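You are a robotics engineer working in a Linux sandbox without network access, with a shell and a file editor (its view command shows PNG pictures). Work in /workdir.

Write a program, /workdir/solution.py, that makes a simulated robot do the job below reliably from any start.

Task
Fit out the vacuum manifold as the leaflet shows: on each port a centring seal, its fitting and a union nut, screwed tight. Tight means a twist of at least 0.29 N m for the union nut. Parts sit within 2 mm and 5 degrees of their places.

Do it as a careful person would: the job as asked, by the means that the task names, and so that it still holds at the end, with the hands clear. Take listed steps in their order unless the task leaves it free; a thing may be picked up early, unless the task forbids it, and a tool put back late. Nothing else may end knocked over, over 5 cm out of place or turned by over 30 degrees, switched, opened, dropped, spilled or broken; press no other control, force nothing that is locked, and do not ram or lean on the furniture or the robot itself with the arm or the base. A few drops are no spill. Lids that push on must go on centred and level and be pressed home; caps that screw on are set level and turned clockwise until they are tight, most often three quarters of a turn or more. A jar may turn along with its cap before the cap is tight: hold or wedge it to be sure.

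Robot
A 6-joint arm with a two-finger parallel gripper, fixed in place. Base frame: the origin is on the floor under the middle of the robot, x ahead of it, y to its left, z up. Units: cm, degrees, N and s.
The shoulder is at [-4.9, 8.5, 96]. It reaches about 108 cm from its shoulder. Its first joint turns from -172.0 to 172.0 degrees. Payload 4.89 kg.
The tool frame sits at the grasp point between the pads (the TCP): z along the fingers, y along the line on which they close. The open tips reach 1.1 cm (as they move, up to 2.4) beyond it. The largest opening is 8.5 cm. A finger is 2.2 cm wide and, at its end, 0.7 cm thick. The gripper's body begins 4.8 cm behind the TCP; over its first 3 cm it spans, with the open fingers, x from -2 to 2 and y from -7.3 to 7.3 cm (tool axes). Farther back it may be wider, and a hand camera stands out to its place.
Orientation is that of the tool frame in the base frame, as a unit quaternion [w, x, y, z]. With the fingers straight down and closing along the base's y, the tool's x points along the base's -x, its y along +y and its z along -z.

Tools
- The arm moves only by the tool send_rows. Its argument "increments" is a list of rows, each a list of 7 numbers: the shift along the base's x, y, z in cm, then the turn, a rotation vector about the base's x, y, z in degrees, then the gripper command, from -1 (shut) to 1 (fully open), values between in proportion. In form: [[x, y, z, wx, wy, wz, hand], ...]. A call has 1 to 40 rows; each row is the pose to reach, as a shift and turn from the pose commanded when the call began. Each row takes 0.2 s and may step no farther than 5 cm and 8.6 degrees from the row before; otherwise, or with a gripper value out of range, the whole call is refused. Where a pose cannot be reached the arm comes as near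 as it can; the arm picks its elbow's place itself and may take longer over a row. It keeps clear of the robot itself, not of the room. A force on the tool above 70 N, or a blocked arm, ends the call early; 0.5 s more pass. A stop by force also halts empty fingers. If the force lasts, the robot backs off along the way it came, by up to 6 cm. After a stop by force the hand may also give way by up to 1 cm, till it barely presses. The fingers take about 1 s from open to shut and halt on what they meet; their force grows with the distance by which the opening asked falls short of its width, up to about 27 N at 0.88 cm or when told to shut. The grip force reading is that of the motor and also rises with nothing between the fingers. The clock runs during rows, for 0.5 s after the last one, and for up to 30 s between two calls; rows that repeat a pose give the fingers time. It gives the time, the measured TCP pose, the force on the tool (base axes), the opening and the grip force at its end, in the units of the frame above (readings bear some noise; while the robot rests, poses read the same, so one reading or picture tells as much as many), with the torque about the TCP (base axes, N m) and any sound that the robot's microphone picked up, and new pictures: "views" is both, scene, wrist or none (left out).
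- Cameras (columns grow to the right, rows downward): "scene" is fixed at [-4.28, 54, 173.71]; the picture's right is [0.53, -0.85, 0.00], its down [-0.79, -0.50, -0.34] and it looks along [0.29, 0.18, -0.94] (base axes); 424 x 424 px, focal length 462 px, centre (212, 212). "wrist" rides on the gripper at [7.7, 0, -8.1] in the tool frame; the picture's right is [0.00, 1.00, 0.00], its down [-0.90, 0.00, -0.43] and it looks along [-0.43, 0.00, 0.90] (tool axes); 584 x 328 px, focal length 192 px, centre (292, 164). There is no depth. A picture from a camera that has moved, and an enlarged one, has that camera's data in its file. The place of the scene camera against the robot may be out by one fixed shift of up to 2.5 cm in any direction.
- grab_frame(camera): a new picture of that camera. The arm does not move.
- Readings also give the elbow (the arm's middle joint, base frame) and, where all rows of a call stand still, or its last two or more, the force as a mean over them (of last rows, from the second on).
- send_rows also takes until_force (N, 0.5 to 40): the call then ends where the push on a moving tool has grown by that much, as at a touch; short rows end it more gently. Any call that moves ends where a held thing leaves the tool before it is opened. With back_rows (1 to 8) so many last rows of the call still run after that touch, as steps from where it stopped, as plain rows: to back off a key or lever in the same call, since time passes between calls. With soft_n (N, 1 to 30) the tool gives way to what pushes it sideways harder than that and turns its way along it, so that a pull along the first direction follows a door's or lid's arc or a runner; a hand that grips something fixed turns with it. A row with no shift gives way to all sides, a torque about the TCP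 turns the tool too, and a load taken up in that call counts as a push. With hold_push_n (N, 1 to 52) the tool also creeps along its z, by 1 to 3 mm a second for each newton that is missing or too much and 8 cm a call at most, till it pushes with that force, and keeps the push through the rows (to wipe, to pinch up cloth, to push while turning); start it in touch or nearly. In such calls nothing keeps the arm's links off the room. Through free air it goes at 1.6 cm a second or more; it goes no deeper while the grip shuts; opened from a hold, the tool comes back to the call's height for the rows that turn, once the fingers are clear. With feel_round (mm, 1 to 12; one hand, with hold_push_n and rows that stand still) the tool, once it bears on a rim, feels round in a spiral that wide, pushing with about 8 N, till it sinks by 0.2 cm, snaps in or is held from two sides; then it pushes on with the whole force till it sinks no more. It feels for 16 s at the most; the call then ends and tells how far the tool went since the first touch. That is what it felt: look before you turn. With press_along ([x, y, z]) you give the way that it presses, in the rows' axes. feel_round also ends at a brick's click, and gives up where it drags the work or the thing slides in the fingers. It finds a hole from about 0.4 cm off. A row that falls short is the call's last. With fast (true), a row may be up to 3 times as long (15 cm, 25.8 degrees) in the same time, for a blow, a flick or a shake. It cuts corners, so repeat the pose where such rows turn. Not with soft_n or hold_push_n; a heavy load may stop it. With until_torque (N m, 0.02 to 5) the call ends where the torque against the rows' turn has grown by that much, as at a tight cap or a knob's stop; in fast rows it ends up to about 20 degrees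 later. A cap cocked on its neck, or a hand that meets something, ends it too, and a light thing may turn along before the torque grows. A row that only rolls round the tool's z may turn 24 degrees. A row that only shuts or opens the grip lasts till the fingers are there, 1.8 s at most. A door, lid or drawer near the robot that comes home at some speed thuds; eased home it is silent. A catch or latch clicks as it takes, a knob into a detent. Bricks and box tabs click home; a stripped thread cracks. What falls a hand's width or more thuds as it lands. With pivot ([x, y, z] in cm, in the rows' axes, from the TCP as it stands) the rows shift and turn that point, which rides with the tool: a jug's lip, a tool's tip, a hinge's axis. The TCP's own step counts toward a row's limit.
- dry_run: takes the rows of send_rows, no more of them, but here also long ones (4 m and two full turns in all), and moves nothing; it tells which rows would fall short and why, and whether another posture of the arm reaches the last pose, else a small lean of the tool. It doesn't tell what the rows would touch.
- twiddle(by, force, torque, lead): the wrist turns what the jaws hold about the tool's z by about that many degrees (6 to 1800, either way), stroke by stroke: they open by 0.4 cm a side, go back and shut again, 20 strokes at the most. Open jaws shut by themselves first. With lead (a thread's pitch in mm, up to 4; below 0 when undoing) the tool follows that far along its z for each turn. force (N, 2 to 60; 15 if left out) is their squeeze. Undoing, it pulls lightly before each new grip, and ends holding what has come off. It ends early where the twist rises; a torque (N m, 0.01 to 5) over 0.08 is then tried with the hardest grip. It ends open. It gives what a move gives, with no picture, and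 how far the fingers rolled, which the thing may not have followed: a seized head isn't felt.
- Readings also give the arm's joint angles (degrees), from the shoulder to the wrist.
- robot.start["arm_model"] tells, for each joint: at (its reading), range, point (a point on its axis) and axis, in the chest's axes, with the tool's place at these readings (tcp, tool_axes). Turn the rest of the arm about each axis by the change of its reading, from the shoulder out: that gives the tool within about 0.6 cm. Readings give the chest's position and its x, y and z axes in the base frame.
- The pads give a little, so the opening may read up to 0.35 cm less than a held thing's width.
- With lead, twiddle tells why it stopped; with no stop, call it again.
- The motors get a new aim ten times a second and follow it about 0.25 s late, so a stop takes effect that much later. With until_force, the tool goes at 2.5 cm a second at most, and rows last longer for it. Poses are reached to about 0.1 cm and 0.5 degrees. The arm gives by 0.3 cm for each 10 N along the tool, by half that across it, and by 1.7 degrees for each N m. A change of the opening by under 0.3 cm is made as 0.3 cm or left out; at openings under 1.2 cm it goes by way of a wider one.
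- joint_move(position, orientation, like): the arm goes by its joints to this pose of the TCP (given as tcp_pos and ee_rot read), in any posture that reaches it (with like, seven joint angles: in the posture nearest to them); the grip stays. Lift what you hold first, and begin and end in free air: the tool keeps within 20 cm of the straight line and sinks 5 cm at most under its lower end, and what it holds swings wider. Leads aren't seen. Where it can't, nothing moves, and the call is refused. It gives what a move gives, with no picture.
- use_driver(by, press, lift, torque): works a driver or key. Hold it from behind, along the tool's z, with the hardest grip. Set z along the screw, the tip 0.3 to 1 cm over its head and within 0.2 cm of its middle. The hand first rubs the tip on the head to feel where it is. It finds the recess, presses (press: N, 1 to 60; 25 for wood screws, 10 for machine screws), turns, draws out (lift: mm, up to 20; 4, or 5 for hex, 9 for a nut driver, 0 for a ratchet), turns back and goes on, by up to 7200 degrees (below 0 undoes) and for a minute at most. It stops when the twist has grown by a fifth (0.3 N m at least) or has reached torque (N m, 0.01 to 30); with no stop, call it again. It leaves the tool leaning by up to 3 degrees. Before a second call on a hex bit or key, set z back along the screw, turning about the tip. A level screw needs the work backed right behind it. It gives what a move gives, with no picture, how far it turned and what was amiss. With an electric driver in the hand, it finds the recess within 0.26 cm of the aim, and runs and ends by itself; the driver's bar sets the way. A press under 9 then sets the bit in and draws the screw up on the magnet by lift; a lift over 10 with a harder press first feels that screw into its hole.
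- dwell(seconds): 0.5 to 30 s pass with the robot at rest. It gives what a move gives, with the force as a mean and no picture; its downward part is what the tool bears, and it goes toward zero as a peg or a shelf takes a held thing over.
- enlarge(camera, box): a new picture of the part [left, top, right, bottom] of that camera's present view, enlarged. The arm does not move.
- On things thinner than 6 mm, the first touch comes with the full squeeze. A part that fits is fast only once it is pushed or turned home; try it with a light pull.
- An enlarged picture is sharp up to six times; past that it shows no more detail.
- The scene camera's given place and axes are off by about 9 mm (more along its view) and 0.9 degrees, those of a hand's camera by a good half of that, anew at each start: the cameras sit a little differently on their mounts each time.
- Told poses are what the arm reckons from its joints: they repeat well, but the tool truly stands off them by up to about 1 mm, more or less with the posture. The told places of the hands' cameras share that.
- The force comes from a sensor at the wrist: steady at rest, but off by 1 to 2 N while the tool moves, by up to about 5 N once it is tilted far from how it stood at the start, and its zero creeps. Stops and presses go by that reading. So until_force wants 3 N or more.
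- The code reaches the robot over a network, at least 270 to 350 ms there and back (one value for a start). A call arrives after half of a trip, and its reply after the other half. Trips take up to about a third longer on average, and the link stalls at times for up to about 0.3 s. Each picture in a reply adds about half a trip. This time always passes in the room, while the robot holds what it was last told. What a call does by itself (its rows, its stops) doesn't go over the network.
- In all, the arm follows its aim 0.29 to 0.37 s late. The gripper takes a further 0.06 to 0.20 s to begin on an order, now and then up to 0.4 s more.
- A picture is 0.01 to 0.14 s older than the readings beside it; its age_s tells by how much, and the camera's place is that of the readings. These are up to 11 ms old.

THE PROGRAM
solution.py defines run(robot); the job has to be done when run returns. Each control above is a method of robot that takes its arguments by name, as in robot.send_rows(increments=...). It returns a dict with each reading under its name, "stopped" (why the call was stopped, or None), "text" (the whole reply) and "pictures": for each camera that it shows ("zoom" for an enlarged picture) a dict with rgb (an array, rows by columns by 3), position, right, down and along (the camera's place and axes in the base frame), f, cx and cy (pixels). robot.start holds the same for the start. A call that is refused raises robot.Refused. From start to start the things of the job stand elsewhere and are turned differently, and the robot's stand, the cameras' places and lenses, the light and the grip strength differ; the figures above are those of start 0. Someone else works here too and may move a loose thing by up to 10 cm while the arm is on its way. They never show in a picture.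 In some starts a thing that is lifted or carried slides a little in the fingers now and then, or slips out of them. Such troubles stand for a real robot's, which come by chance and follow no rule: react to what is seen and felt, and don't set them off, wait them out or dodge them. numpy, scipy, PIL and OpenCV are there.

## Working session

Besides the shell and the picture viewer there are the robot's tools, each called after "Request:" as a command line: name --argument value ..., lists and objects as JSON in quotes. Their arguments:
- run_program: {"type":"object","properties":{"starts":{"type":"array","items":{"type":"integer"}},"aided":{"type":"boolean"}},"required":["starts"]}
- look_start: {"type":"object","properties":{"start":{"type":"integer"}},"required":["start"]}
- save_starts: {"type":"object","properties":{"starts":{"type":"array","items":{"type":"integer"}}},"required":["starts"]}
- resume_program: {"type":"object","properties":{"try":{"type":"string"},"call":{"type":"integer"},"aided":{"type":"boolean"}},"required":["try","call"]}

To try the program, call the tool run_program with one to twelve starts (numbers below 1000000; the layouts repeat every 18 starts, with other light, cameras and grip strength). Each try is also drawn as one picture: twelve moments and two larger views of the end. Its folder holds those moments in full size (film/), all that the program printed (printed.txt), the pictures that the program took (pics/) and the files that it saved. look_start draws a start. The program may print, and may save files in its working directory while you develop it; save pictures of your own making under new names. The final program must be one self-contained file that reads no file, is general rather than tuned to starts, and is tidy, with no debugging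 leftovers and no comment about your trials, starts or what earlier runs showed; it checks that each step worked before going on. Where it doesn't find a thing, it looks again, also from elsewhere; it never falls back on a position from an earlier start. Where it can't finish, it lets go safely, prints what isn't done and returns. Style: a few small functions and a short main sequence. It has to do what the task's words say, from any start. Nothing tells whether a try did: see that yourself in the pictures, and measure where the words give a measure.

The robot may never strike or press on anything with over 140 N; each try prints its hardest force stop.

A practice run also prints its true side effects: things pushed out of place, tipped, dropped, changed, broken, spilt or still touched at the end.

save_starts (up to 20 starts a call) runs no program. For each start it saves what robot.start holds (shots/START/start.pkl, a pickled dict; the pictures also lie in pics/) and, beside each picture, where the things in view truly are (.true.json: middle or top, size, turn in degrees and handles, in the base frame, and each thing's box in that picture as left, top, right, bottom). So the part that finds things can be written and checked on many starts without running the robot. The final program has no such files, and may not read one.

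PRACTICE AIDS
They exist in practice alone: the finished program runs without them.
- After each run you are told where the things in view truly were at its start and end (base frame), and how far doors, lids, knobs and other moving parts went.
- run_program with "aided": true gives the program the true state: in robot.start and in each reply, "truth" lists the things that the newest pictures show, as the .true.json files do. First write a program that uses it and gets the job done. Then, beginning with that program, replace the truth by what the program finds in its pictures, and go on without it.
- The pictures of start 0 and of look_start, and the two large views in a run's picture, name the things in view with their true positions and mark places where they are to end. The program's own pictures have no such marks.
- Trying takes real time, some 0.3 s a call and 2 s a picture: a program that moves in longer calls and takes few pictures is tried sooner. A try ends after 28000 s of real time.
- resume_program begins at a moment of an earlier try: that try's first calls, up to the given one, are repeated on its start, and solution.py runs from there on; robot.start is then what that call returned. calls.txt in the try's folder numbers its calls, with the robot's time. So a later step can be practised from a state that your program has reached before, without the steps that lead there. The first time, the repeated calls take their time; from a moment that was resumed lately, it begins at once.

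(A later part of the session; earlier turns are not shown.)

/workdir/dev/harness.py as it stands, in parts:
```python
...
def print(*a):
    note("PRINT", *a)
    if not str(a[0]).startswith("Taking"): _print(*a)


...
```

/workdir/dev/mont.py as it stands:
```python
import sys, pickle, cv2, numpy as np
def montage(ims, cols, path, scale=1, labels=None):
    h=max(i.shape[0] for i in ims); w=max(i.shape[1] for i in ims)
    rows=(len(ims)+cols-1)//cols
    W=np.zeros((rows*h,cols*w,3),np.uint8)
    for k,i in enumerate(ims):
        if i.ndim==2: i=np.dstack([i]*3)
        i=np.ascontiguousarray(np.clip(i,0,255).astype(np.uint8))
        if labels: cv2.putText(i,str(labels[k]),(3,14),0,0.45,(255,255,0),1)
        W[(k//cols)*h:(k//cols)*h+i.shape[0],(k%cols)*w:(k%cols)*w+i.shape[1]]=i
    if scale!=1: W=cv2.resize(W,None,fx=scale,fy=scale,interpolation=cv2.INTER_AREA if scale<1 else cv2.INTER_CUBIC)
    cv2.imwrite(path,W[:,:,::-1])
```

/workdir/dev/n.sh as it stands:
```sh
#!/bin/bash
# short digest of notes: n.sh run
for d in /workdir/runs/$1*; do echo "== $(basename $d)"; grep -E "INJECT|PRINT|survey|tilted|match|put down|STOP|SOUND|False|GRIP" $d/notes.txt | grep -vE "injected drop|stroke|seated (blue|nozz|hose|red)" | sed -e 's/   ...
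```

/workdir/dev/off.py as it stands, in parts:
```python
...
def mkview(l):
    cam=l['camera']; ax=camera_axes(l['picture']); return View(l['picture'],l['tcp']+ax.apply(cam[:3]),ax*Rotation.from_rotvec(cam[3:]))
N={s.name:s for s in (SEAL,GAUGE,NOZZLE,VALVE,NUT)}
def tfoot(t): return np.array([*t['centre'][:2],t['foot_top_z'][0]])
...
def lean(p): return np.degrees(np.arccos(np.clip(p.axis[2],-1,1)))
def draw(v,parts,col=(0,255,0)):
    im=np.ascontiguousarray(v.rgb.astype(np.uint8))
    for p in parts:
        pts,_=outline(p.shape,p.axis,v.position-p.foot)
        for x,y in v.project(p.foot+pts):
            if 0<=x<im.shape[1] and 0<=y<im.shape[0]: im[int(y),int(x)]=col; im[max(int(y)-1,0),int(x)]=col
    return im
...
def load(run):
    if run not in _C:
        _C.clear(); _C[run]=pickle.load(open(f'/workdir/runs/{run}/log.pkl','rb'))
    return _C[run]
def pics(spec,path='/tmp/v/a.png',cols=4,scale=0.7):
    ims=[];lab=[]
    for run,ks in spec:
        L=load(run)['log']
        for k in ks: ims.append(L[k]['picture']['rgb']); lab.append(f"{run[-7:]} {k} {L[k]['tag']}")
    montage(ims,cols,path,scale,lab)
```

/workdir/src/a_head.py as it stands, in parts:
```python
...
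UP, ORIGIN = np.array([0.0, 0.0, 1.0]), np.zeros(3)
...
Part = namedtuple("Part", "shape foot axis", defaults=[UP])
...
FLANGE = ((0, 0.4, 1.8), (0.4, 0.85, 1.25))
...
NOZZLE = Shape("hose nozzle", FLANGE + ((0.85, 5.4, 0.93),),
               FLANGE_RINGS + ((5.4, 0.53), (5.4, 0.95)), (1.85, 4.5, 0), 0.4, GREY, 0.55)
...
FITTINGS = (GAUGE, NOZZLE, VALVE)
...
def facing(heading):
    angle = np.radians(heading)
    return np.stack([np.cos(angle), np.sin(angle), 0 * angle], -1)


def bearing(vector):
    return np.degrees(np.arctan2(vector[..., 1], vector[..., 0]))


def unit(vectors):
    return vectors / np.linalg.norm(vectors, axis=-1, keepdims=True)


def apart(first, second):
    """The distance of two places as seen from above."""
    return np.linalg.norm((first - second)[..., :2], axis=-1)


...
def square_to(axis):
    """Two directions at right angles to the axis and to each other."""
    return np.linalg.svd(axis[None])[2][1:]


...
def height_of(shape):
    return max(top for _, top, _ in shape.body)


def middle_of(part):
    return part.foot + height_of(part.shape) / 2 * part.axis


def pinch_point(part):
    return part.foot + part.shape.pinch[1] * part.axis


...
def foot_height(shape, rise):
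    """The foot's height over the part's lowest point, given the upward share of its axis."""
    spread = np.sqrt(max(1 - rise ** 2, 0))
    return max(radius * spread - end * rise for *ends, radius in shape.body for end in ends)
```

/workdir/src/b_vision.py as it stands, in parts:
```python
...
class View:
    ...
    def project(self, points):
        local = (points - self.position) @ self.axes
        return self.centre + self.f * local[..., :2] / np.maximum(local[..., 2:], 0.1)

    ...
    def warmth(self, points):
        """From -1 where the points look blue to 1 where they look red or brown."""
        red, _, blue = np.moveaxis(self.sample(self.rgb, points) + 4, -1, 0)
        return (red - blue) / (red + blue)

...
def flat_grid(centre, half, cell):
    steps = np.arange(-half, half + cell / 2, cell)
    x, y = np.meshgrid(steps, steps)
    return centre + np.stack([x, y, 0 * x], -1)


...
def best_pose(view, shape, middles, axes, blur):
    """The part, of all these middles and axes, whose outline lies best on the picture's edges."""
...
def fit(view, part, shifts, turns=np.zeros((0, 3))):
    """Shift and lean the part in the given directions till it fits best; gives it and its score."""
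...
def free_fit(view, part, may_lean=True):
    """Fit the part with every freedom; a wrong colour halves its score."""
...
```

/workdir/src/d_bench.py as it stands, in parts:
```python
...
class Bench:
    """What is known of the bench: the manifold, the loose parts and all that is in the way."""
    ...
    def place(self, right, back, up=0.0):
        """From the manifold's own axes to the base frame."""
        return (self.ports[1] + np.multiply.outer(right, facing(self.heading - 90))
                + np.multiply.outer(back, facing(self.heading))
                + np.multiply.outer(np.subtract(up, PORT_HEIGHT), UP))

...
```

```bash
cd /workdir && dev/n.sh 020_start46 | head -42; dev/n.sh 020_start47 | head -14;  dev/n.sh 020_start49 | head -44
```

```text
== 020_start46
[89 c52] survey 0 loose 9 stacks [0, 0, 0] missing [] rest 55 pics 16
[448 c204] INJECT drop nut [45.9 48.79 91.93]
[462 c211] seated seal False [-0.1 -0.54 1.23] 15.05 0.49
[571 c238] match added nozzle [46.7 49.67 89.86] [-0.3 -0.35 0.89] 0.85 pic 62
[571 c238] match no nut [42.15 54.61 75.99] [-0.71 0.71 0.05] 0.62 pic 78
[571 c238] survey 0 loose 2 stacks [3, 0, 2] missing ['seal', 'nut'] rest 119 pics 17
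[571 c238] true tilted nozzle [41.6, 53.0, 1.3] 100
[571 c238] GRIP nozzle [47.52 50.62 87.47] [46.81 0.] room [5.69]
[594 c244] PRINT the fingers missed the nozzle.
[602 c250] seated seal False [-0.21 -0.65 1.51] 15.5 0.5
[708 c278] match added nozzle [46.64 49.61 89.95] [-0.3 -0.34 0.89] 0.85 pic 80
[708 c278] match no nut [43.93 46.69 73.88] [-0.67 -0.68 -0.31] 0.69 pic 95
[708 c278] survey 0 loose 2 stacks [3, 0, 2] missing ['seal', 'nut'] rest 119 pics 18
[708 c278] true tilted nozzle [41.6, 53.0, 1.3] 100
[708 c278] GRIP nozzle [47.44 50.54 87.54] [46.81 40.] room [5.61]
[722 c281] PRINT the nozzle is no longer where it was.
[731 c287] seated seal False [-0.14 -0.66 1.81] 17.69 0.53
[839 c313] match added nozzle [46.61 49.56 90.04] [-0.3 -0.34 0.89] 0.84 pic 99
[839 c313] survey 0 loose 2 stacks [3, 0, 2] missing ['seal', 'nut'] rest 118 pics 16
[839 c313] true tilted nozzle [41.6, 53.0, 1.3] 100
[839 c313] GRIP nozzle [47.43 50.47 87.64] [46.78 40.] room [5.67]
[854 c316] PRINT the nozzle is no longer where it was.
[863 c322] seated seal False [-0.28 -0.76 1.49] 18.66 0.53
[972 c349] match added nozzle [46.64 49.63 89.84] [-0.3 -0.35 0.89] 0.83 pic 116
[972 c349] match no nut [42.32 54.42 75.9] [-0.7 0.72 0.02] 0.6 pic 132
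[972 c349] survey 0 loose 2 stacks [3, 0, 2] missing ['seal', 'nut'] rest 120 pics 17
[972 c349] true tilted nozzle [41.6, 53.0, 1.3] 100
[972 c349] GRIP nozzle [47.44 50.57 87.44] [51.83 40.] room [5.68]
[987 c352] PRINT the nozzle is no longer where it was.
[996 c358] seated seal False [-0.14 -0.55 1.31] 13.75 0.49
[1099 c384] match added nozzle [46.63 49.65 89.79] [-0.29 -0.36 0.89] 0.85 pic 134
[1099 c384] survey 0 loose 2 stacks [3, 0, 2] missing ['seal', 'nut'] rest 119 pics 16
[1099 c384] true tilted nozzle [41.6, 53.0, 1.3] 100
[1099 c384] GRIP nozzle [47.42 50.62 87.4] [51.87 40.] room [5.67]
[1114 c387] PRINT the nozzle is no longer where it was.
[1123 c393] seated seal False [-0.17 -0.6 1.35] 13.7 0.52
[1223 c420] match added nozzle [46.67 49.63 89.79] [-0.29 -0.36 0.89] 0.85 pic 151
[1223 c420] survey 0 loose 2 stacks [3, 0, 2] missing ['seal', 'nut'] rest 120 pics 17
[1223 c420] true tilted nozzle [41.6, 53.0, 1.3] 100
[1223 c420] GRIP nozzle [47.46 50.6 87.39] [51.84 40.] room [5.69]
[1238 c423] PRINT the nozzle is no longer where it was.
== 020_start47
[86 c51] survey 0 loose 9 stacks [0, 0, 0] missing [] rest 65 pics 15
[130 c72] INJECT drop seal [14.51 74.62 84.71]
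[142 c80] seated seal False [0.24 -0.74 1.17] 16.37 0.49
[142 c80] seated seal False [-0.86 -0.16 0.92] 12.33 0.58
[181 c100] survey 0 loose 8 stacks [1, 0, 0] missing [] rest 117 pics 17
[220 c120] PRINT the hand met something on its way to the seal.
[228 c127] seated seal False [-0.98 -0.32 1.25] 10.25 0.52
[267 c146] survey 0 loose 7 stacks [1, 1, 0] missing [] rest 141 pics 16
[278 c150] PRINT the seal is no longer where it was.
[292 c158] seated seal False [-1.02 -0.32 1.32] 10.1 0.55
[330 c177] survey 0 loose 7 stacks [1, 1, 0] missing [] rest 141 pics 16
[340 c181] PRINT the seal is no longer where it was.
[354 c189] seated seal False [-0.86 -0.18 1.1] 14.21 0.53
== 020_start49
[87 c51] survey 0 loose 9 stacks [0, 0, 0] missing [] rest 58 pics 15
[231 c120] PRINT the nozzle slid in the fingers.
[231 c120] put down nozzle [-5.89 48. 74.05] [97. 36.71] 36.71
[333 c160] survey 0 loose 4 stacks [2, 1, 1] missing ['nozzle'] rest 118 pics 21
[333 c160] true tilted nozzle [-6.2, 48.9, 75.3] 100
[344 c165] seated seal False [0.96 0.15 1.28] 10.69 0.34
[474 c196] match no nozzle [18.01 49.75 76.11] [0.99 -0.16 -0.02] 0.64 pic 89
[474 c196] survey 35 loose 4 stacks [0, 1, 1] missing ['seal', 'blue gauge', 'nozzle'] rest 125 pics 22
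[474 c196] true tilted nozzle [-6.2, 48.9, 75.3] 100
[474 c196] true tilted blue gauge [-5.9, 79.8, 75.5] 96
[595 c230] match added blue gauge [-5.85 79.81 75.59] [-0.68 0.72 -0.12] 0.92 pic 109
[595 c230] match no nozzle [-6.64 48.85 76.05] [0.19 -0.93 -0.33] 0.63 pic 108
[595 c230] survey -35 loose 5 stacks [1, 1, 1] missing ['nozzle'] rest 104 pics 20
[595 c230] true tilted blue gauge [-5.9, 79.8, 75.5] 96
[595 c230] true tilted nozzle [-6.2, 48.9, 75.3] 100
[595 c230] GRIP blue gauge [-3.32 77.14 76.04] [117.46 25.] room [-0.48]
[619 c236] put down blue gauge [-5.89 48. 75.88] [-63. 26.64] 121.64
[754 c281] match added blue gauge [-3.62 46.19 75.66] [-0.01 -1. -0.06] 0.85 pic 134
[754 c281] survey 0 loose 5 stacks [1, 1, 1] missing ['nozzle'] rest 126 pics 24
[754 c281] true tilted blue gauge [-3.6, 46.2, 75.5] 96
[754 c281] true tilted nozzle [-6.5, 44.5, 75.3] 100
[754 c281] GRIP blue gauge [-3.59 49.88 75.87] [89.12 25.] room [5.57]
[778 c286] PRINT the hand met something on its way to the blue gauge.
[897 c324] match added blue gauge [-3.59 46.16 75.67] [-0. -1. -0.05] 0.85 pic 157
[897 c324] survey 0 loose 5 stacks [1, 1, 1] missing ['nozzle'] rest 126 pics 22
[897 c324] true tilted blue gauge [-3.6, 46.2, 75.5] 96
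[897 c324] true tilted nozzle [-6.6, 44.6, 75.3] 100
[897 c324] GRIP blue gauge [-3.59 49.85 75.87] [-75.88 -55.] room [5.55]
[923 c331] PRINT the fingers missed the blue gauge.
[1046 c371] match added blue gauge [-3.61 46.19 75.65] [-0. -1. -0.06] 0.86 pic 181
[1046 c371] match added nozzle [12.04 67.58 77.08] [0.18 -0.12 0.98] 0.8 pic 186
[1046 c371] survey 0 loose 6 stacks [1, 1, 1] missing [] rest 118 pics 23
[1046 c371] true tilted blue gauge [-3.6, 46.2, 75.5] 96
[1046 c371] true tilted nozzle [-6.6, 44.6, 75.3] 100
[1046 c371] GRIP blue gauge [-3.6 49.88 75.87] [89.13 -25.] room [4.9]
[1068 c376] PRINT the hand met something on its way to the blue gauge.
[1179 c413] match added blue gauge [-3.61 46.18 75.66] [-0.01 -1. -0.06] 0.86 pic 203
[1179 c413] survey 0 loose 5 stacks [1, 1, 1] missing ['nozzle'] rest 126 pics 21
[1179 c413] true tilted blue gauge [-3.6, 46.2, 75.5] 96
[1179 c413] true tilted nozzle [-7.2, 44.9, 75.3] 100
[1179 c413] GRIP blue gauge [-3.58 49.87 75.87] endwise [179.11 0.] room [4.32]
[1194 c416] PRINT the blue gauge is no longer where it was.
[1311 c453] match added blue gauge [-3.63 46.21 75.64] [-0.01 -1. -0.06] 0.88 pic 225
```

```bash
cd /workdir && cat > dev/trc.py <<'EOF'
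exec(open('/workdir/dev/off.py').read())
run,a,b=sys.argv[1],int(sys.argv[2]),int(sys.argv[3]); name=sys.argv[4] if len(sys.argv)>4 else None
d=load(run)
for t in d['trace'][a-1:b]:
    if t[1]=='enlarge' and not name: continue
    st=''
    if t[4] is not None:
        M=Rotation.from_quat(np.roll(t[4],-1)).as_matrix(); h=bearing(M[:,1])-90; st=np.array([h,np.degrees(np.arctan2(M[:,2]@facing(h),-M[2,2]))]).round()
    print(t[0],t[1][:4],t[2],t[3],st,t[5],(t[6] or '')[:40],t[7] or '',[(x['centre'],x['tilt']) for x in (t[8] or []) if name and name in x['name']])
EOF
python dev/trc.py 020_start49 150 166 gauge; python dev/trc.py 020_start44 205 215 gauge; python dev/trc.py 020_start50 176 184; grep -E "c(179|18[0-3])\]" runs/020_start50/notes.txt
```

```text
150 enla None None  None   [([-7.0, 67.1, 86.9], 0)]
151 send 304.2 [17.58, 52.57, 89.08] [-270.   -0.] 8.53   [([-7.0, 67.1, 86.9], 0)]
152 enla None None  None   [([-7.0, 67.1, 86.9], 0)]
153 send 311.0 [4.62, 54.49, 89.0] [-270.   -0.] 8.53   [([-7.0, 67.1, 86.9], 0)]
154 enla None None  None   [([-7.0, 67.1, 86.9], 0)]
155 send 317.4 [11.07, 53.56, 89.03] [-270.   -0.] 8.53   [([-7.0, 67.1, 86.9], 0)]
156 enla None None  None   [([-7.0, 67.1, 86.9], 0)]
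157 send 326.4 [47.87, 71.91, 89.73] [89.  0.] 8.24   [([-7.0, 67.1, 86.9], 0)]
158 enla None None  None   [([-7.0, 67.1, 86.9], 0)]
159 send 332.9 [47.87, 71.88, 89.63] [90.  1.] 8.32   [([-7.0, 67.1, 86.9], 0)]
160 enla None None  None   [([-7.0, 67.1, 86.9], 0)]
161 send 342.5 [2.68, 68.62, 95.4] [-234.   -1.] 8.53   [([-7.0, 67.1, 86.9], 0)]
162 send 343.7 [2.69, 68.62, 95.41] [-234.   -1.] 8.53   [([-7.0, 67.1, 86.9], 0)]
163 enla None None  None   [([-7.0, 67.1, 86.9], 0)]
164 enla None None  None   [([-7.0, 67.1, 86.9], 0)]
165 enla None None  None   [([-7.0, 67.1, 86.9], 0)]
166 send 350.0 [1.98, 52.67, 99.98] [-235.   -0.] 8.53   [([-7.0, 67.1, 86.9], 0)]
205 enla None None  None   [([3.0, 67.1, 86.9], 0)]
206 send 455.3 [57.63, 71.68, 89.07] [90.  0.] 8.49   [([3.0, 67.1, 86.9], 0)]
207 enla None None  None   [([3.0, 67.1, 86.9], 0)]
208 send 463.4 [57.89, 71.94, 89.84] [89.  1.] 8.05   [([3.0, 67.1, 86.9], 0)]
209 enla None None  None   [([3.0, 67.1, 86.9], 0)]
210 send 474.3 [12.54, 68.51, 95.87] [-235.   -1.] 8.51   [([3.0, 67.1, 86.9], 0)]
211 send 475.4 [12.54, 68.51, 95.86] [-235.   -1.] 8.51   [([3.0, 67.1, 86.9], 0)]
212 enla None None  None   [([3.0, 67.1, 86.9], 0)]
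213 enla None None  None   [([3.0, 67.1, 86.9], 0)]
214 enla None None  None   [([3.0, 67.1, 86.9], 0)]
215 send 481.4 [11.85, 52.64, 99.99] [-235.   -0.] 8.51   [([3.0, 67.1, 86.9], 0)]
176 send 357.0 [4.9, 52.18, 89.14] [90. -0.] 8.53   []
178 send 363.9 [11.49, 51.59, 89.08] [89.  0.] 8.53   []
180 send 371.4 [0.15, 68.21, 89.09] [90.  0.] 8.53   []
182 send 381.3 [57.61, 67.9, 89.14] [90.  0.] 8.53 stopped in row 24: the force on the tool  []
183 send 382.5 [57.6, 67.9, 89.15] [90.  0.] 8.53   []
184 send 384.1 [57.58, 67.9, 94.13] [90.  0.] 8.53   []
[371 c182] STOP stopped in row 24: the force on the tool passed its limit at 70 N (the readings are from after the stop); the commanded pose is now the measured one
[381 c182] PRINT Taking stock again: stopped in row 24: the force on the tool passed its limit at 70 N (the readings are from after the stop); the commanded pose is now the measured one.
```

```bash
cd /workdir && cat > /tmp/a.py <<'EOF'
exec(open('/workdir/dev/off.py').read())
ims=[];lab=[]
for run in sorted(glob.glob('/workdir/runs/0[12][0789]_*')):
    run=run.split('/')[-1]
    try: d=load(run)
    except Exception as e: continue
    if 'walls' not in d['extra']: continue
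    b=Bench(d['extra']['ports']); l=[l for l in d['log'] if l['tag']=='study_bench'][0]; v=mkview(l)
    res=[]
    for side in (-1,1):
        out, back = np.meshgrid(np.arange(20, 70, 0.5), np.arange(-12, 5))
        w = np.median(v.warmth(b.place(side * out, back)), axis=0); dr=w[:-4]-w[4:]
        res.append((float(out[0,np.abs(dr).argmax()+2]),round(float(dr[np.abs(dr).argmax()]),2),round(float(np.median(w[:30])),2)))
    print(run,int(run.split('start')[1])%18,len(d['extra']['walls']),res)
    ims.append(l['picture']['rgb']); lab.append(run)
montage(ims[-12:],4,'/tmp/v/a.png',0.7,lab[-12:])
EOF
python /tmp/a.py
```

```text
Traceback (most recent call last):
  File "/tmp/a.py", line 7, in <module>
    if 'walls' not in d['extra']: continue
                      ~^^^^^^^^^
TypeError: list indices must be integers or slices, not str
```

View /tmp/v/a.png

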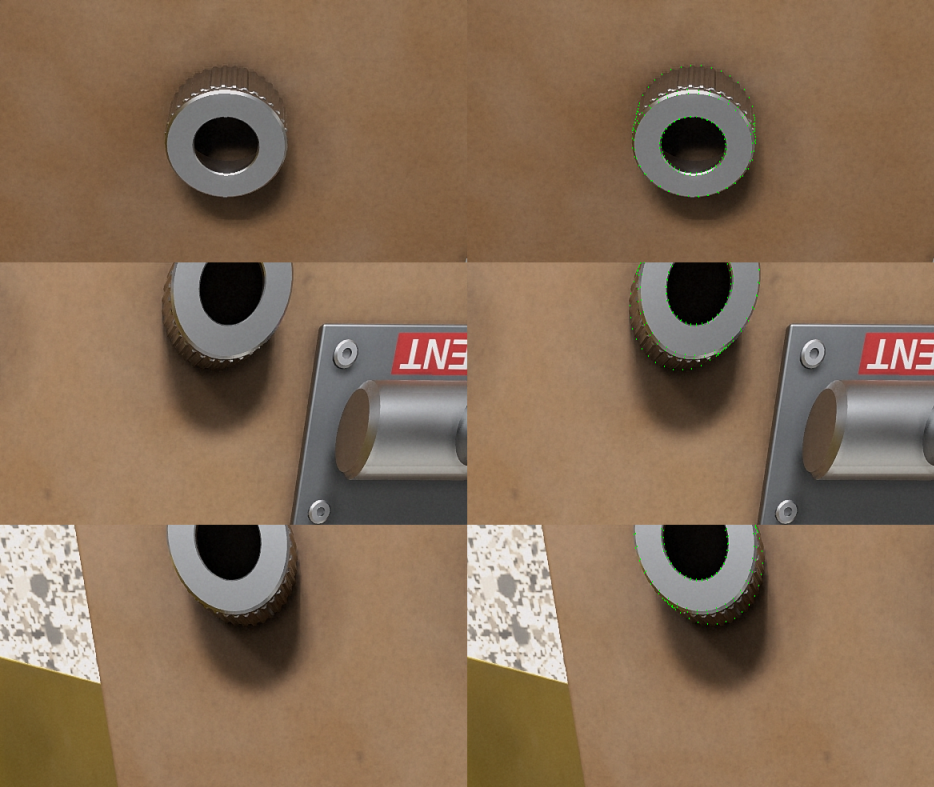

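```bash
cd /workdir && sed -i "s#0\[12\]\[0789\]_\*')#01[789]_*')+glob.glob('/workdir/runs/020_*')#" /tmp/a.py && python /tmp/a.py
```

```text
019_start40 4 2 [(48.0, 0.26, 0.29), (59.5, 0.4, 0.26)]
019_start41 5 2 [(47.5, 0.24, 0.35), (60.0, 0.47, 0.33)]
019_start42 6 2 [(47.0, 0.25, 0.3), (59.5, 0.39, 0.27)]
019_start43 7 2 [(47.5, 0.25, 0.32), (59.5, 0.4, 0.3)]
020_start44 8 2 [(47.5, 0.25, 0.34), (59.5, 0.42, 0.31)]
020_start45 9 2 [(47.5, 0.24, 0.31), (59.0, 0.43, 0.29)]
020_start46 10 2 [(47.5, 0.25, 0.34), (60.0, 0.46, 0.32)]
020_start47 11 2 [(47.5, 0.25, 0.28), (61.5, 0.45, 0.26)]
020_start48 12 2 [(47.5, 0.25, 0.36), (59.5, 0.29, 0.33)]
020_start49 13 2 [(47.5, 0.24, 0.34), (58.0, 0.26, 0.31)]
020_start50 14 2 [(47.0, 0.25, 0.24), (61.5, 0.4, 0.21)]
020_start51 15 2 [(47.0, 0.24, 0.32), (61.0, 0.44, 0.3)]
```

View /tmp/v/a.png

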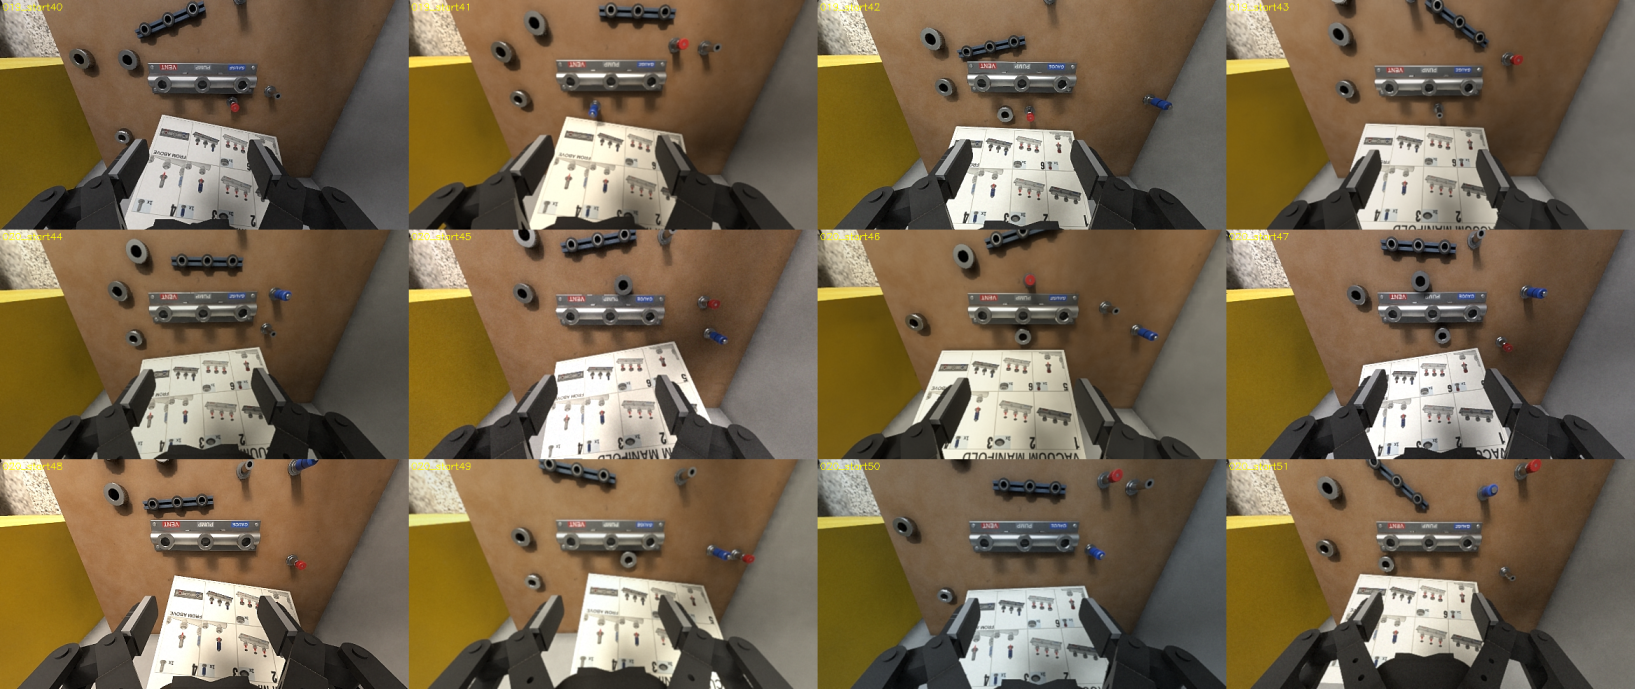

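```bash
cd /workdir && grep -E "held red" runs/020_start45/notes.txt | cut -c1-120;  grep -E "held|gap" runs/020_start45/notes.txt | sed -n 4,7p| cut -c1-120; grep -E "held|gap" runs/020_start48/notes.txt | sed -n 10,14p| cut -c1-120; grep -E "held" runs/020_start49/notes.txt | grep nozz | cut -c1-120; cat > /tmp/a.py <<'EOF'
exec(open('/workdir/dev/off.py').read())
def at(run,c): return [k for k,l in enumerate(load(run)['log']) if l['call']==c]
pics([('020_start44',[90,84]),('020_start45',at('020_start45',376)+at('020_start45',130)),('020_start48',at('020_start48',110)),('020_start49',at('020_start49',120)+at('020_start49',122)+[108]),('020_start51',[100,122]+at('020_start51',285)),('020_start50',[122]),('020_start46',[62]),('020_start47',at('020_start47',150)),('020_start49',[186]),('020_start44',[128])])
EOF
python /tmp/a.py
```

```text
[742 c341] held red vent valve [-0.    0.3  -0.27] 0.9 1.04 1.04
[749 c343] held red vent valve [-0.   -0.01  0.01] 0.0 0.96 0.96
[816 c376] held red vent valve [-0.    0.29 -0.29] 0.59 1.05 1.05
[823 c378] held red vent valve [ 0.    0.03 -0.04] 0.0 0.98 0.98
[892 c411] held red vent valve [ 0.    0.33 -0.27] 1.38 1.02 1.02
[899 c413] held red vent valve [ 0.    0.01 -0.01] 0.0 0.98 0.98
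[968 c446] held red vent valve [-0.    0.31 -0.28] 1.08 1.03 1.03
[975 c448] held red vent valve [-0.   -0.01 -0.01] 0.0 0.96 0.96
[1044 c481] held red vent valve [-0.    0.34 -0.34] 0.67 0.98 0.99
[1050 c483] held red vent valve [-0.   -0.02  0.02] 0.0 0.95 0.95
[1120 c516] held red vent valve [ 0.    0.32 -0.16] 1.09 0.97 0.95
[1127 c519] held red vent valve [-0.    0.3  -0.14] 1.38 1.0 0.99
[196 c112] held centring seal [ 0.    0.17 -0.21] 2.6 0.86 0.86
[202 c114] gap centring seal [0.01 0.03 0.22] [0.1, -0.6, 1.0]
[202 c115] held centring seal [ 0.    0.23 -0.3 ] 3.0 0.96 0.96
[223 c127] held centring seal [-0.    0.2  -0.23] 3.58 0.85 0.85
[187 c107] held blue gauge head [ 0.    0.03 -0.17] 1.38 0.88 0.89
[193 c109] gap blue gauge head [-0.03 -0.    0.49] [0.4, 0.2, 0.7]
[193 c110] held blue gauge head [ 0.    0.02 -0.43] 1.38 0.96 0.95
[200 c112] held blue gauge head [ 0.01  0.03 -0.03] 0.0 0.99 0.99
[271 c147] held blue gauge head [-0.    0.03 -0.01] 0.0 0.9 0.9
[231 c120] held hose nozzle [-0.   1.9 -0.1] 36.71 0.28 0.76
[237 c122] held hose nozzle [-0.01  0.07  0.26] 0.99 0.54 0.55
```

View /tmp/v/a.png

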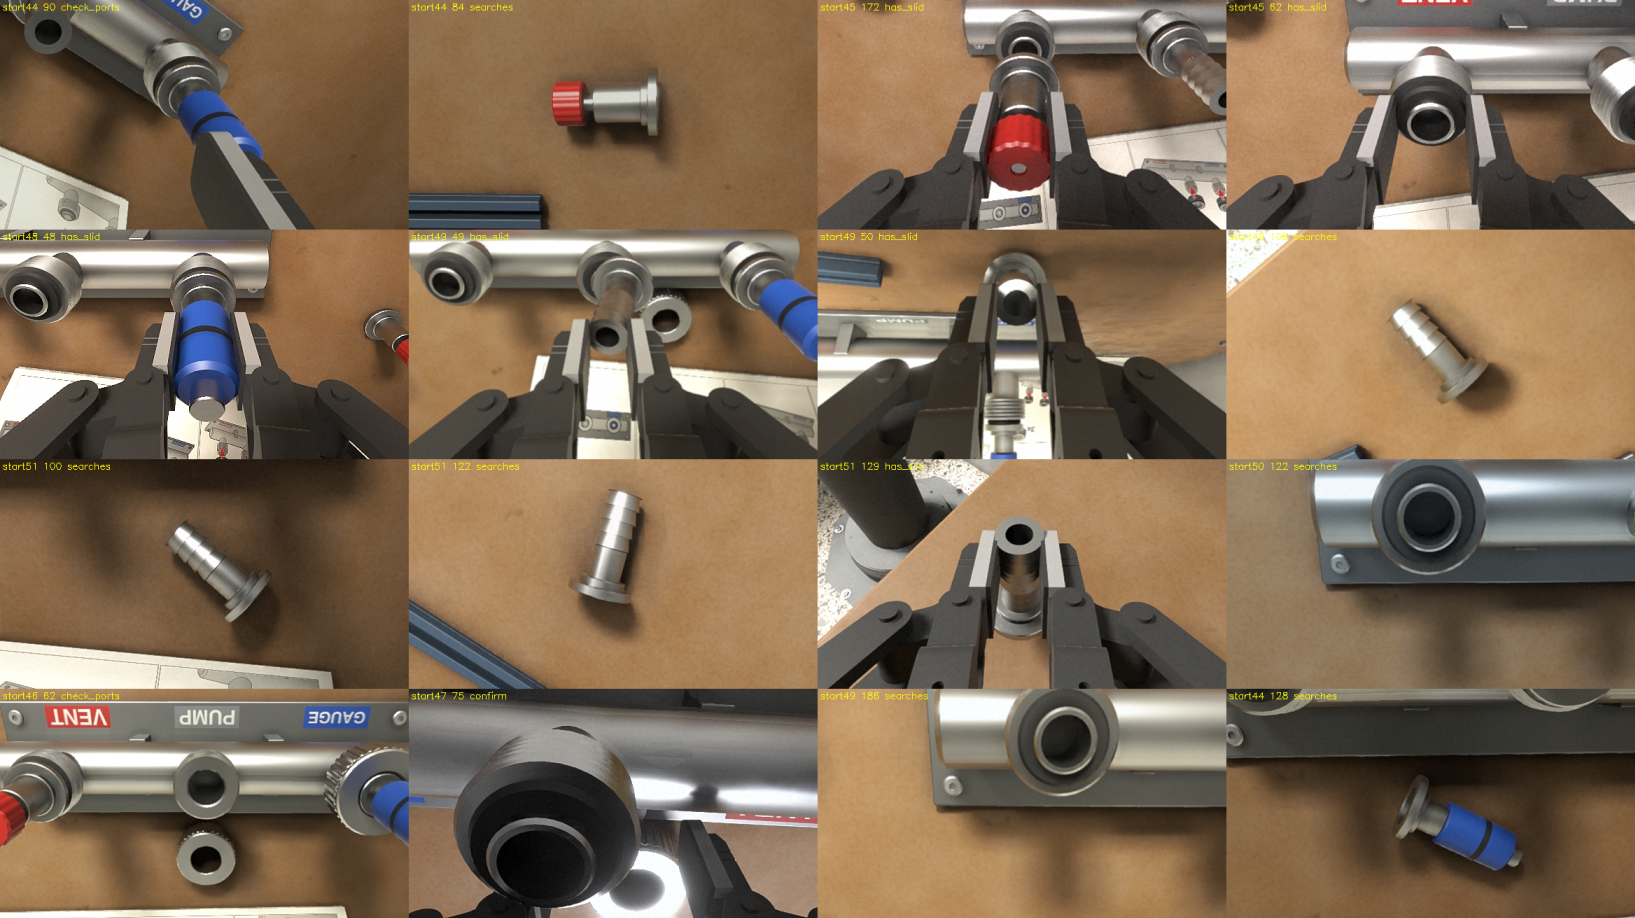

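```bash
cd /workdir && cat > dev/lying.py <<'EOF'
exec(open('/workdir/dev/off.py').read())
out=[]
for run in sorted(glob.glob('/workdir/runs/018_*')+glob.glob('/workdir/runs/02[0-9]_*')):
    run=run.split('/')[-1]; d=load(run); seen=set()
    for k,l in enumerate(d['log']):
        if l['point'] is None or l['half']>7 or l['hold']: continue
        for t in l['truth']:
            if t['name'] in N and 20<t['tilt']<170 and 70<t['centre'][2]<80 and np.linalg.norm(np.array(t['centre'])[:2]-l['point'][:2])<3:
                key=(t['name'],*np.round(t['centre']),l['tag'],*np.round(l['tcp']/6))
                if key in seen: continue
                seen.add(key); out.append(dict(l,run=run,k=k,t=t,level=d['extra']['ports'][1,2]-8.8))
pickle.dump(out,open('/workdir/dev/lying.pkl','wb'))
import collections; print(collections.Counter((o['t']['name'],o['t']['tilt']) for o in out)); print(out[0]['t'])
EOF
python dev/lying.py; cat > /tmp/a.py <<'EOF'
exec(open('/workdir/dev/off.py').read())
D=pickle.load(open('/workdir/dev/lying.pkl','rb')); ims=[]
for run,k in(('020_start51',122),('020_start44',84),('020_start44',128),('020_start49',108)):
    o=[o for o in D if o['run']==run and o['k']==k]
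    if not o: continue
    o=o[0]; v=mkview(o); S=N[o['t']['name']]; c=np.array(o['t']['centre']); tl=np.radians(o['t']['tilt'])
    axes=[np.sin(tl)*facing(h)+np.cos(tl)*UP for h in range(0,360,5)]
    p,s=best_pose(v,S,flat_grid(c,.4,.1).reshape(-1,3),axes,.06); p,s=fit(v,p,np.eye(3)[:2],np.cross(UP,p.axis)[None]); print(run,k,s,middle_of(p)-c)
    x,y=v.project(c).astype(int); im=draw(v,[p])[max(y-110,0):y+110,x-110:x+110]; ims.append(cv2.resize(im,None,fx=2,fy=2,interpolation=cv2.INTER_CUBIC))
montage(ims,4,'/tmp/v/a.png',1)
EOF
python /tmp/a.py
```

```text
Counter({('blue gauge head', 96): 20, ('hose nozzle', 100): 13, ('red vent valve', 98): 8, ('red vent valve', 96): 3, ('red vent valve', 82): 2, ('centring seal', 24): 1})
{'name': 'centring seal', 'centre': [0.0, 53.4, 74.9], 'size': [3.2, 3.2, 1.1], 'yaw': -3.0, 'tilt': 24, 'foot_top_z': [73.7, 76.1]}
020_start51 122 0.6507977278836778 [-0.42  0.1   0.  ]
020_start44 84 0.6893390588673477 [ 0.03 -0.02  0.  ]
020_start49 108 0.5692874476460559 [-0.3  -0.03  0.  ]
```

View /tmp/v/a.png

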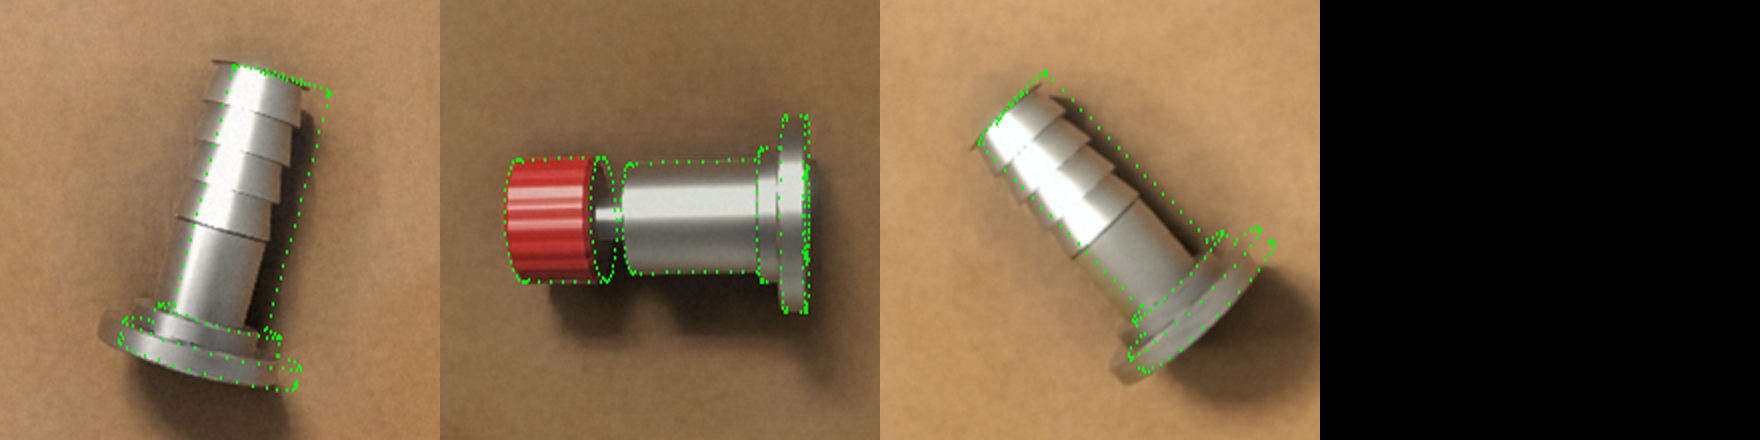

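```bash
cd /workdir && cat > dev/b6.py <<'EOF'
exec(open('/workdir/dev/off.py').read())
from multiprocessing import Pool
D=[o for o in pickle.load(open('/workdir/dev/lying.pkl','rb')) if o['t']['name']=='hose nozzle']
St=[]
for run in ('019_start40','019_start41','019_start42','019_start43','020_start45','020_start48','020_start50','020_start51'):
    n=0
    for k,l in enumerate(load(run)['log']):
        if l['point'] is None or l['half']>7: continue
        T=[t for t in l['truth'] if t['name']=='hose nozzle' and t['tilt']<3 and np.linalg.norm(np.array(t['centre'])[:2]-l['point'][:2])<2.5]
        if T and n<6: St.append(dict(l,t=T[0])); n+=1
def var(barbs,shank,rb=0.93):
    body=FLANGE+((0.85,2.45,shank),(2.45,5.4,0.93 if shank>0.9 else 0.88))
    return NOZZLE._replace(body=body,rings=NOZZLE.rings+tuple((z,rb) for z in barbs))
V={'old':NOZZLE,'shank':var((),0.8),'b1':var((2.45,),0.8),'b4':var((2.45,3.2,3.93,4.65),0.8),'b4b':var((2.4,3.15,3.9,4.65),0.8),'b4c':var((2.4,3.15,3.9,4.65),0.93)}
def job(name):
    S=V[name]; A=[];B=[]
    for o in D:
        v=mkview(o); c=np.array(o['t']['centre']); tl=np.radians(o['t']['tilt'])
        axes=[np.sin(tl)*facing(h)+np.cos(tl)*UP for h in range(0,360,5)]
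        p,s=best_pose(v,S,flat_grid(c,.4,.1).reshape(-1,3),axes,.06); p,s=fit(v,p,np.eye(3)[:2],np.cross(UP,p.axis)[None]); q,qs=free_fit(v,p)
        A.append((s,apart(middle_of(p),c),qs,abs(lean(q)-100)))
    for o in St:
        v=mkview(o); p,s=free_fit(v,Part(S,tfoot(o['t']))); B.append((s,apart(middle_of(p),np.array(o['t']['centre'])),lean(p)))
    return f"{name}: lying med {np.median(A,0)} min {np.min(A,0)} max {np.max(A,0)} | standing med {np.median(B,0)} min {np.min(B,0)[0]:.2f} max {np.max(B,0)[1:]}"
print('\n'.join(Pool(6).map(job,V)))
EOF
nproc; time python dev/b6.py
```

```text
2
old: lying med [0.65 0.08 0.71 2.4 ] min [0.53 0.01 0.58 0.04] max [0.98 0.49 1.   9.06] | standing med [1.07 0.09 0.47] min 0.53 max [0.29 1.45]
shank: lying med [0.61 0.07 0.64 1.48] min [0.55 0.02 0.55 0.2 ] max [0.91 0.48 0.93 8.19] | standing med [1.05 0.08 0.2 ] min 0.52 max [0.28 1.45]
b1: lying med [0.55 0.12 0.57 1.86] min [0.45 0.02 0.49 0.2 ] max [0.87 0.44 0.89 9.38] | standing med [1.   0.08 0.67] min 0.50 max [0.38 1.45]
b4: lying med [0.38 0.15 0.46 4.01] min [0.31 0.02 0.35 0.06] max [ 0.73  0.45  0.75 10.  ] | standing med [0.8  0.08 0.68] min 0.33 max [0.23 1.55]
b4b: lying med [0.35 0.14 0.43 4.93] min [0.3  0.03 0.33 0.23] max [0.71 0.45 0.74 8.58] | standing med [0.8  0.09 0.98] min 0.33 max [0.23 1.81]
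b4c: lying med [0.36 0.14 0.47 5.79] min [0.31 0.02 0.35 0.  ] max [0.77 0.54 0.79 8.96] | standing med [0.84 0.1  0.75] min 0.36 max [0.25 2.13]
real	0m34.255s
user	1m6.141s
sys	0m0.713s
```

```bash
cd /workdir && cat > dev/srch.py <<'EOF'
exec(open('/workdir/dev/off.py').read())
out=[]
for run in sorted(glob.glob('/workdir/runs/018_*')+glob.glob('/workdir/runs/02[0-9]_*')):
    run=run.split('/')[-1]; d=load(run); seen=set(); b=Bench(d['extra']['ports'])
    for k,l in enumerate(d['log']):
        if l['tag']!='searches': continue
        right=(l['point']-b.ports[1])@facing(b.heading-90)
        key=tuple(np.round(l['point'][:2]/3))
        T=[t for t in l['truth'] if t['name'] in N and 20<t['tilt']<170 and 70<t['centre'][2]<80 and np.abs(np.array(t['centre'])[:2]-l['point'][:2]).max()<3]
        key=key+(T[0]['name'] if T else '',)
        if key in seen or right>40: continue
        seen.add(key); out.append(dict(l,run=run,k=k,t=T[0] if T else None,level=b.level))
pickle.dump(out,open('/workdir/dev/srch.pkl','wb')); print(len(out),sum(o['t'] is not None for o in out))
EOF
python dev/srch.py; cat > dev/b7.py <<'EOF'
exec(open('/workdir/dev/off.py').read())
from multiprocessing import Pool
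D=pickle.load(open('/workdir/dev/srch.pkl','rb'))
def lie(S): return min(np.arange(-0.25,0.01,0.01),key=lambda r: foot_height(S,r)+r*height_of(S)/2)
def job(i):
    o=D[i]; v=mkview(o); R=[]
    for S in FITTINGS:
        r=lie(S); axes=np.sqrt(1-r*r)*facing(np.arange(0,360,6))+r*UP
        M=flat_grid(np.r_[o['point'][:2],o['level']+foot_height(S,r)+r*height_of(S)/2],3,0.2).reshape(-1,3)
        G=[best_pose(v,S,M,a,0.12)[0] for a in np.array_split(axes,4)]
        p,s=max((fit(v,g,np.eye(3)[:2],np.cross(UP,g.axis)[None]) for g in G),key=score_of)
        line=p.foot+np.outer(np.linspace(0.3,height_of(S)-0.3,12),p.axis); side=unit(np.cross(p.axis,UP))
        w=np.median(v.warmth(pinch_point(p)+0.4*S.pinch[0]*facing(np.arange(0,360,30))[:,:2]@square_to(p.axis)))
        wc=np.median(v.warmth(line)); ws=[np.median(v.warmth(line+sg*1.9*side)) for sg in(1,-1)]
        true=o['t'] is not None and o['t']['name']==S.name
        R.append((S.name,true,s,w,wc,max(ws),apart(middle_of(p),np.array(o['t']['centre'])) if true else 0,i,p))
    return R
R=sum(Pool(2).map(job,range(len(D))),[]); pickle.dump([r[:8]+(r[8].foot,r[8].axis) for r in R],open('/tmp/b7.pkl','wb'))
for S in FITTINGS:
    print(S.name)
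    for r in sorted([r for r in R if r[0]==S.name and r[1]],key=lambda r:r[2])[:8]: print('  T',np.array(r[2:7]),r[7])
    for r in sorted([r for r in R if r[0]==S.name and not r[1] and S.warmth[0]<r[3]<S.warmth[1]],key=lambda r:-r[2])[:8]: print('  F',np.array(r[2:6]),r[7],D[r[7]]['t'] and D[r[7]]['t']['name'])
EOF
time python dev/b7.py
```

```text
85 24
blue gauge head
  T [ 0.79 -0.38 -0.42  0.3   0.06] 53
  T [ 0.83 -0.47 -0.45  0.31  0.05] 49
  T [ 0.83 -0.37 -0.32  0.3   0.08] 17
  T [ 0.83 -0.38 -0.38  0.29  0.01] 20
  T [ 0.84 -0.49 -0.23  0.31  0.06] 69
  T [ 0.85 -0.14 -0.45  0.32  0.05] 13
  T [ 0.85 -0.21 -0.3   0.3   0.06] 18
  T [ 0.86 -0.53 -0.47  0.31  0.02] 21
  F [ 0.83 -0.47 -0.45  0.31] 52 hose nozzle
  F [ 0.44 -0.48 -0.44  0.3 ] 70 None
  F [ 0.33 -0.24 -0.25  0.23] 65 None
  F [ 0.32 -0.25 -0.22  0.23] 60 None
  F [ 0.29 -0.23 -0.24  0.21] 61 None
  F [ 0.29 -0.49  0.06  0.22] 57 hose nozzle
hose nozzle
  T [0.51 0.1  0.02 0.29 0.09] 43
  T [ 0.53 -0.03 -0.05  0.22  0.47] 59
  T [ 0.56 -0.04 -0.06  0.23  0.1 ] 64
  T [0.58 0.07 0.06 0.31 0.47] 74
  T [0.58 0.08 0.03 0.29 0.05] 39
  T [0.61 0.02 0.02 0.3  0.03] 52
  T [0.62 0.05 0.02 0.3  0.05] 57
  T [0.62 0.05 0.02 0.3  0.08] 54
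  F [0.59 0.09 0.1  0.34] 36 red vent valve
  F [0.58 0.04 0.03 0.35] 58 None
  F [0.58 0.06 0.05 0.31] 4 None
  F [ 0.57 -0.14 -0.13  0.31] 2 None
  F [0.56 0.14 0.11 0.31] 37 red vent valve
  F [ 0.54 -0.11 -0.13  0.34] 33 None
  F [ 0.52  0.06 -0.36  0.29] 18 blue gauge head
  F [ 0.52 -0.12 -0.14  0.35] 41 None
red vent valve
  T [0.64 0.61 0.05 0.3  0.31] 0
  T [0.67 0.55 0.03 0.3  0.08] 5
  T [0.77 0.53 0.07 0.33 0.04] 37
  T [0.97 0.61 0.09 0.35 0.08] 36
  F [0.56 0.61 0.05 0.3 ] 1 None
  F [0.22 0.35 0.34 0.33] 44 None
real	2m18.084s
user	4m6.074s
sys	0m23.509s
```

```bash
cd /workdir && cat > /tmp/a.py <<'EOF'
exec(open('/workdir/dev/off.py').read())
D=pickle.load(open('/workdir/dev/srch.pkl','rb')); R=pickle.load(open('/tmp/b7.pkl','rb')); ims=[]; lab=[]
for i in (43,59,64,74,39,52,58,4,2,36):
    r=[r for r in R if r[7]==i and r[0]=='hose nozzle'][0]; v=mkview(D[i]); p=Part(NOZZLE,r[8],r[9]); x,y=v.project(middle_of(p)).astype(int)
    x=np.clip(x,100,484);y=np.clip(y,100,228)
    ims.append(cv2.resize(draw(v,[p])[y-100:y+100,x-100:x+100],None,fx=1.6,fy=1.6,interpolation=cv2.INTER_CUBIC)); lab.append(str(i))
montage(ims,5,'/tmp/v/a.png',1,lab)
EOF
python /tmp/a.py
```

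```text
(no output)
```

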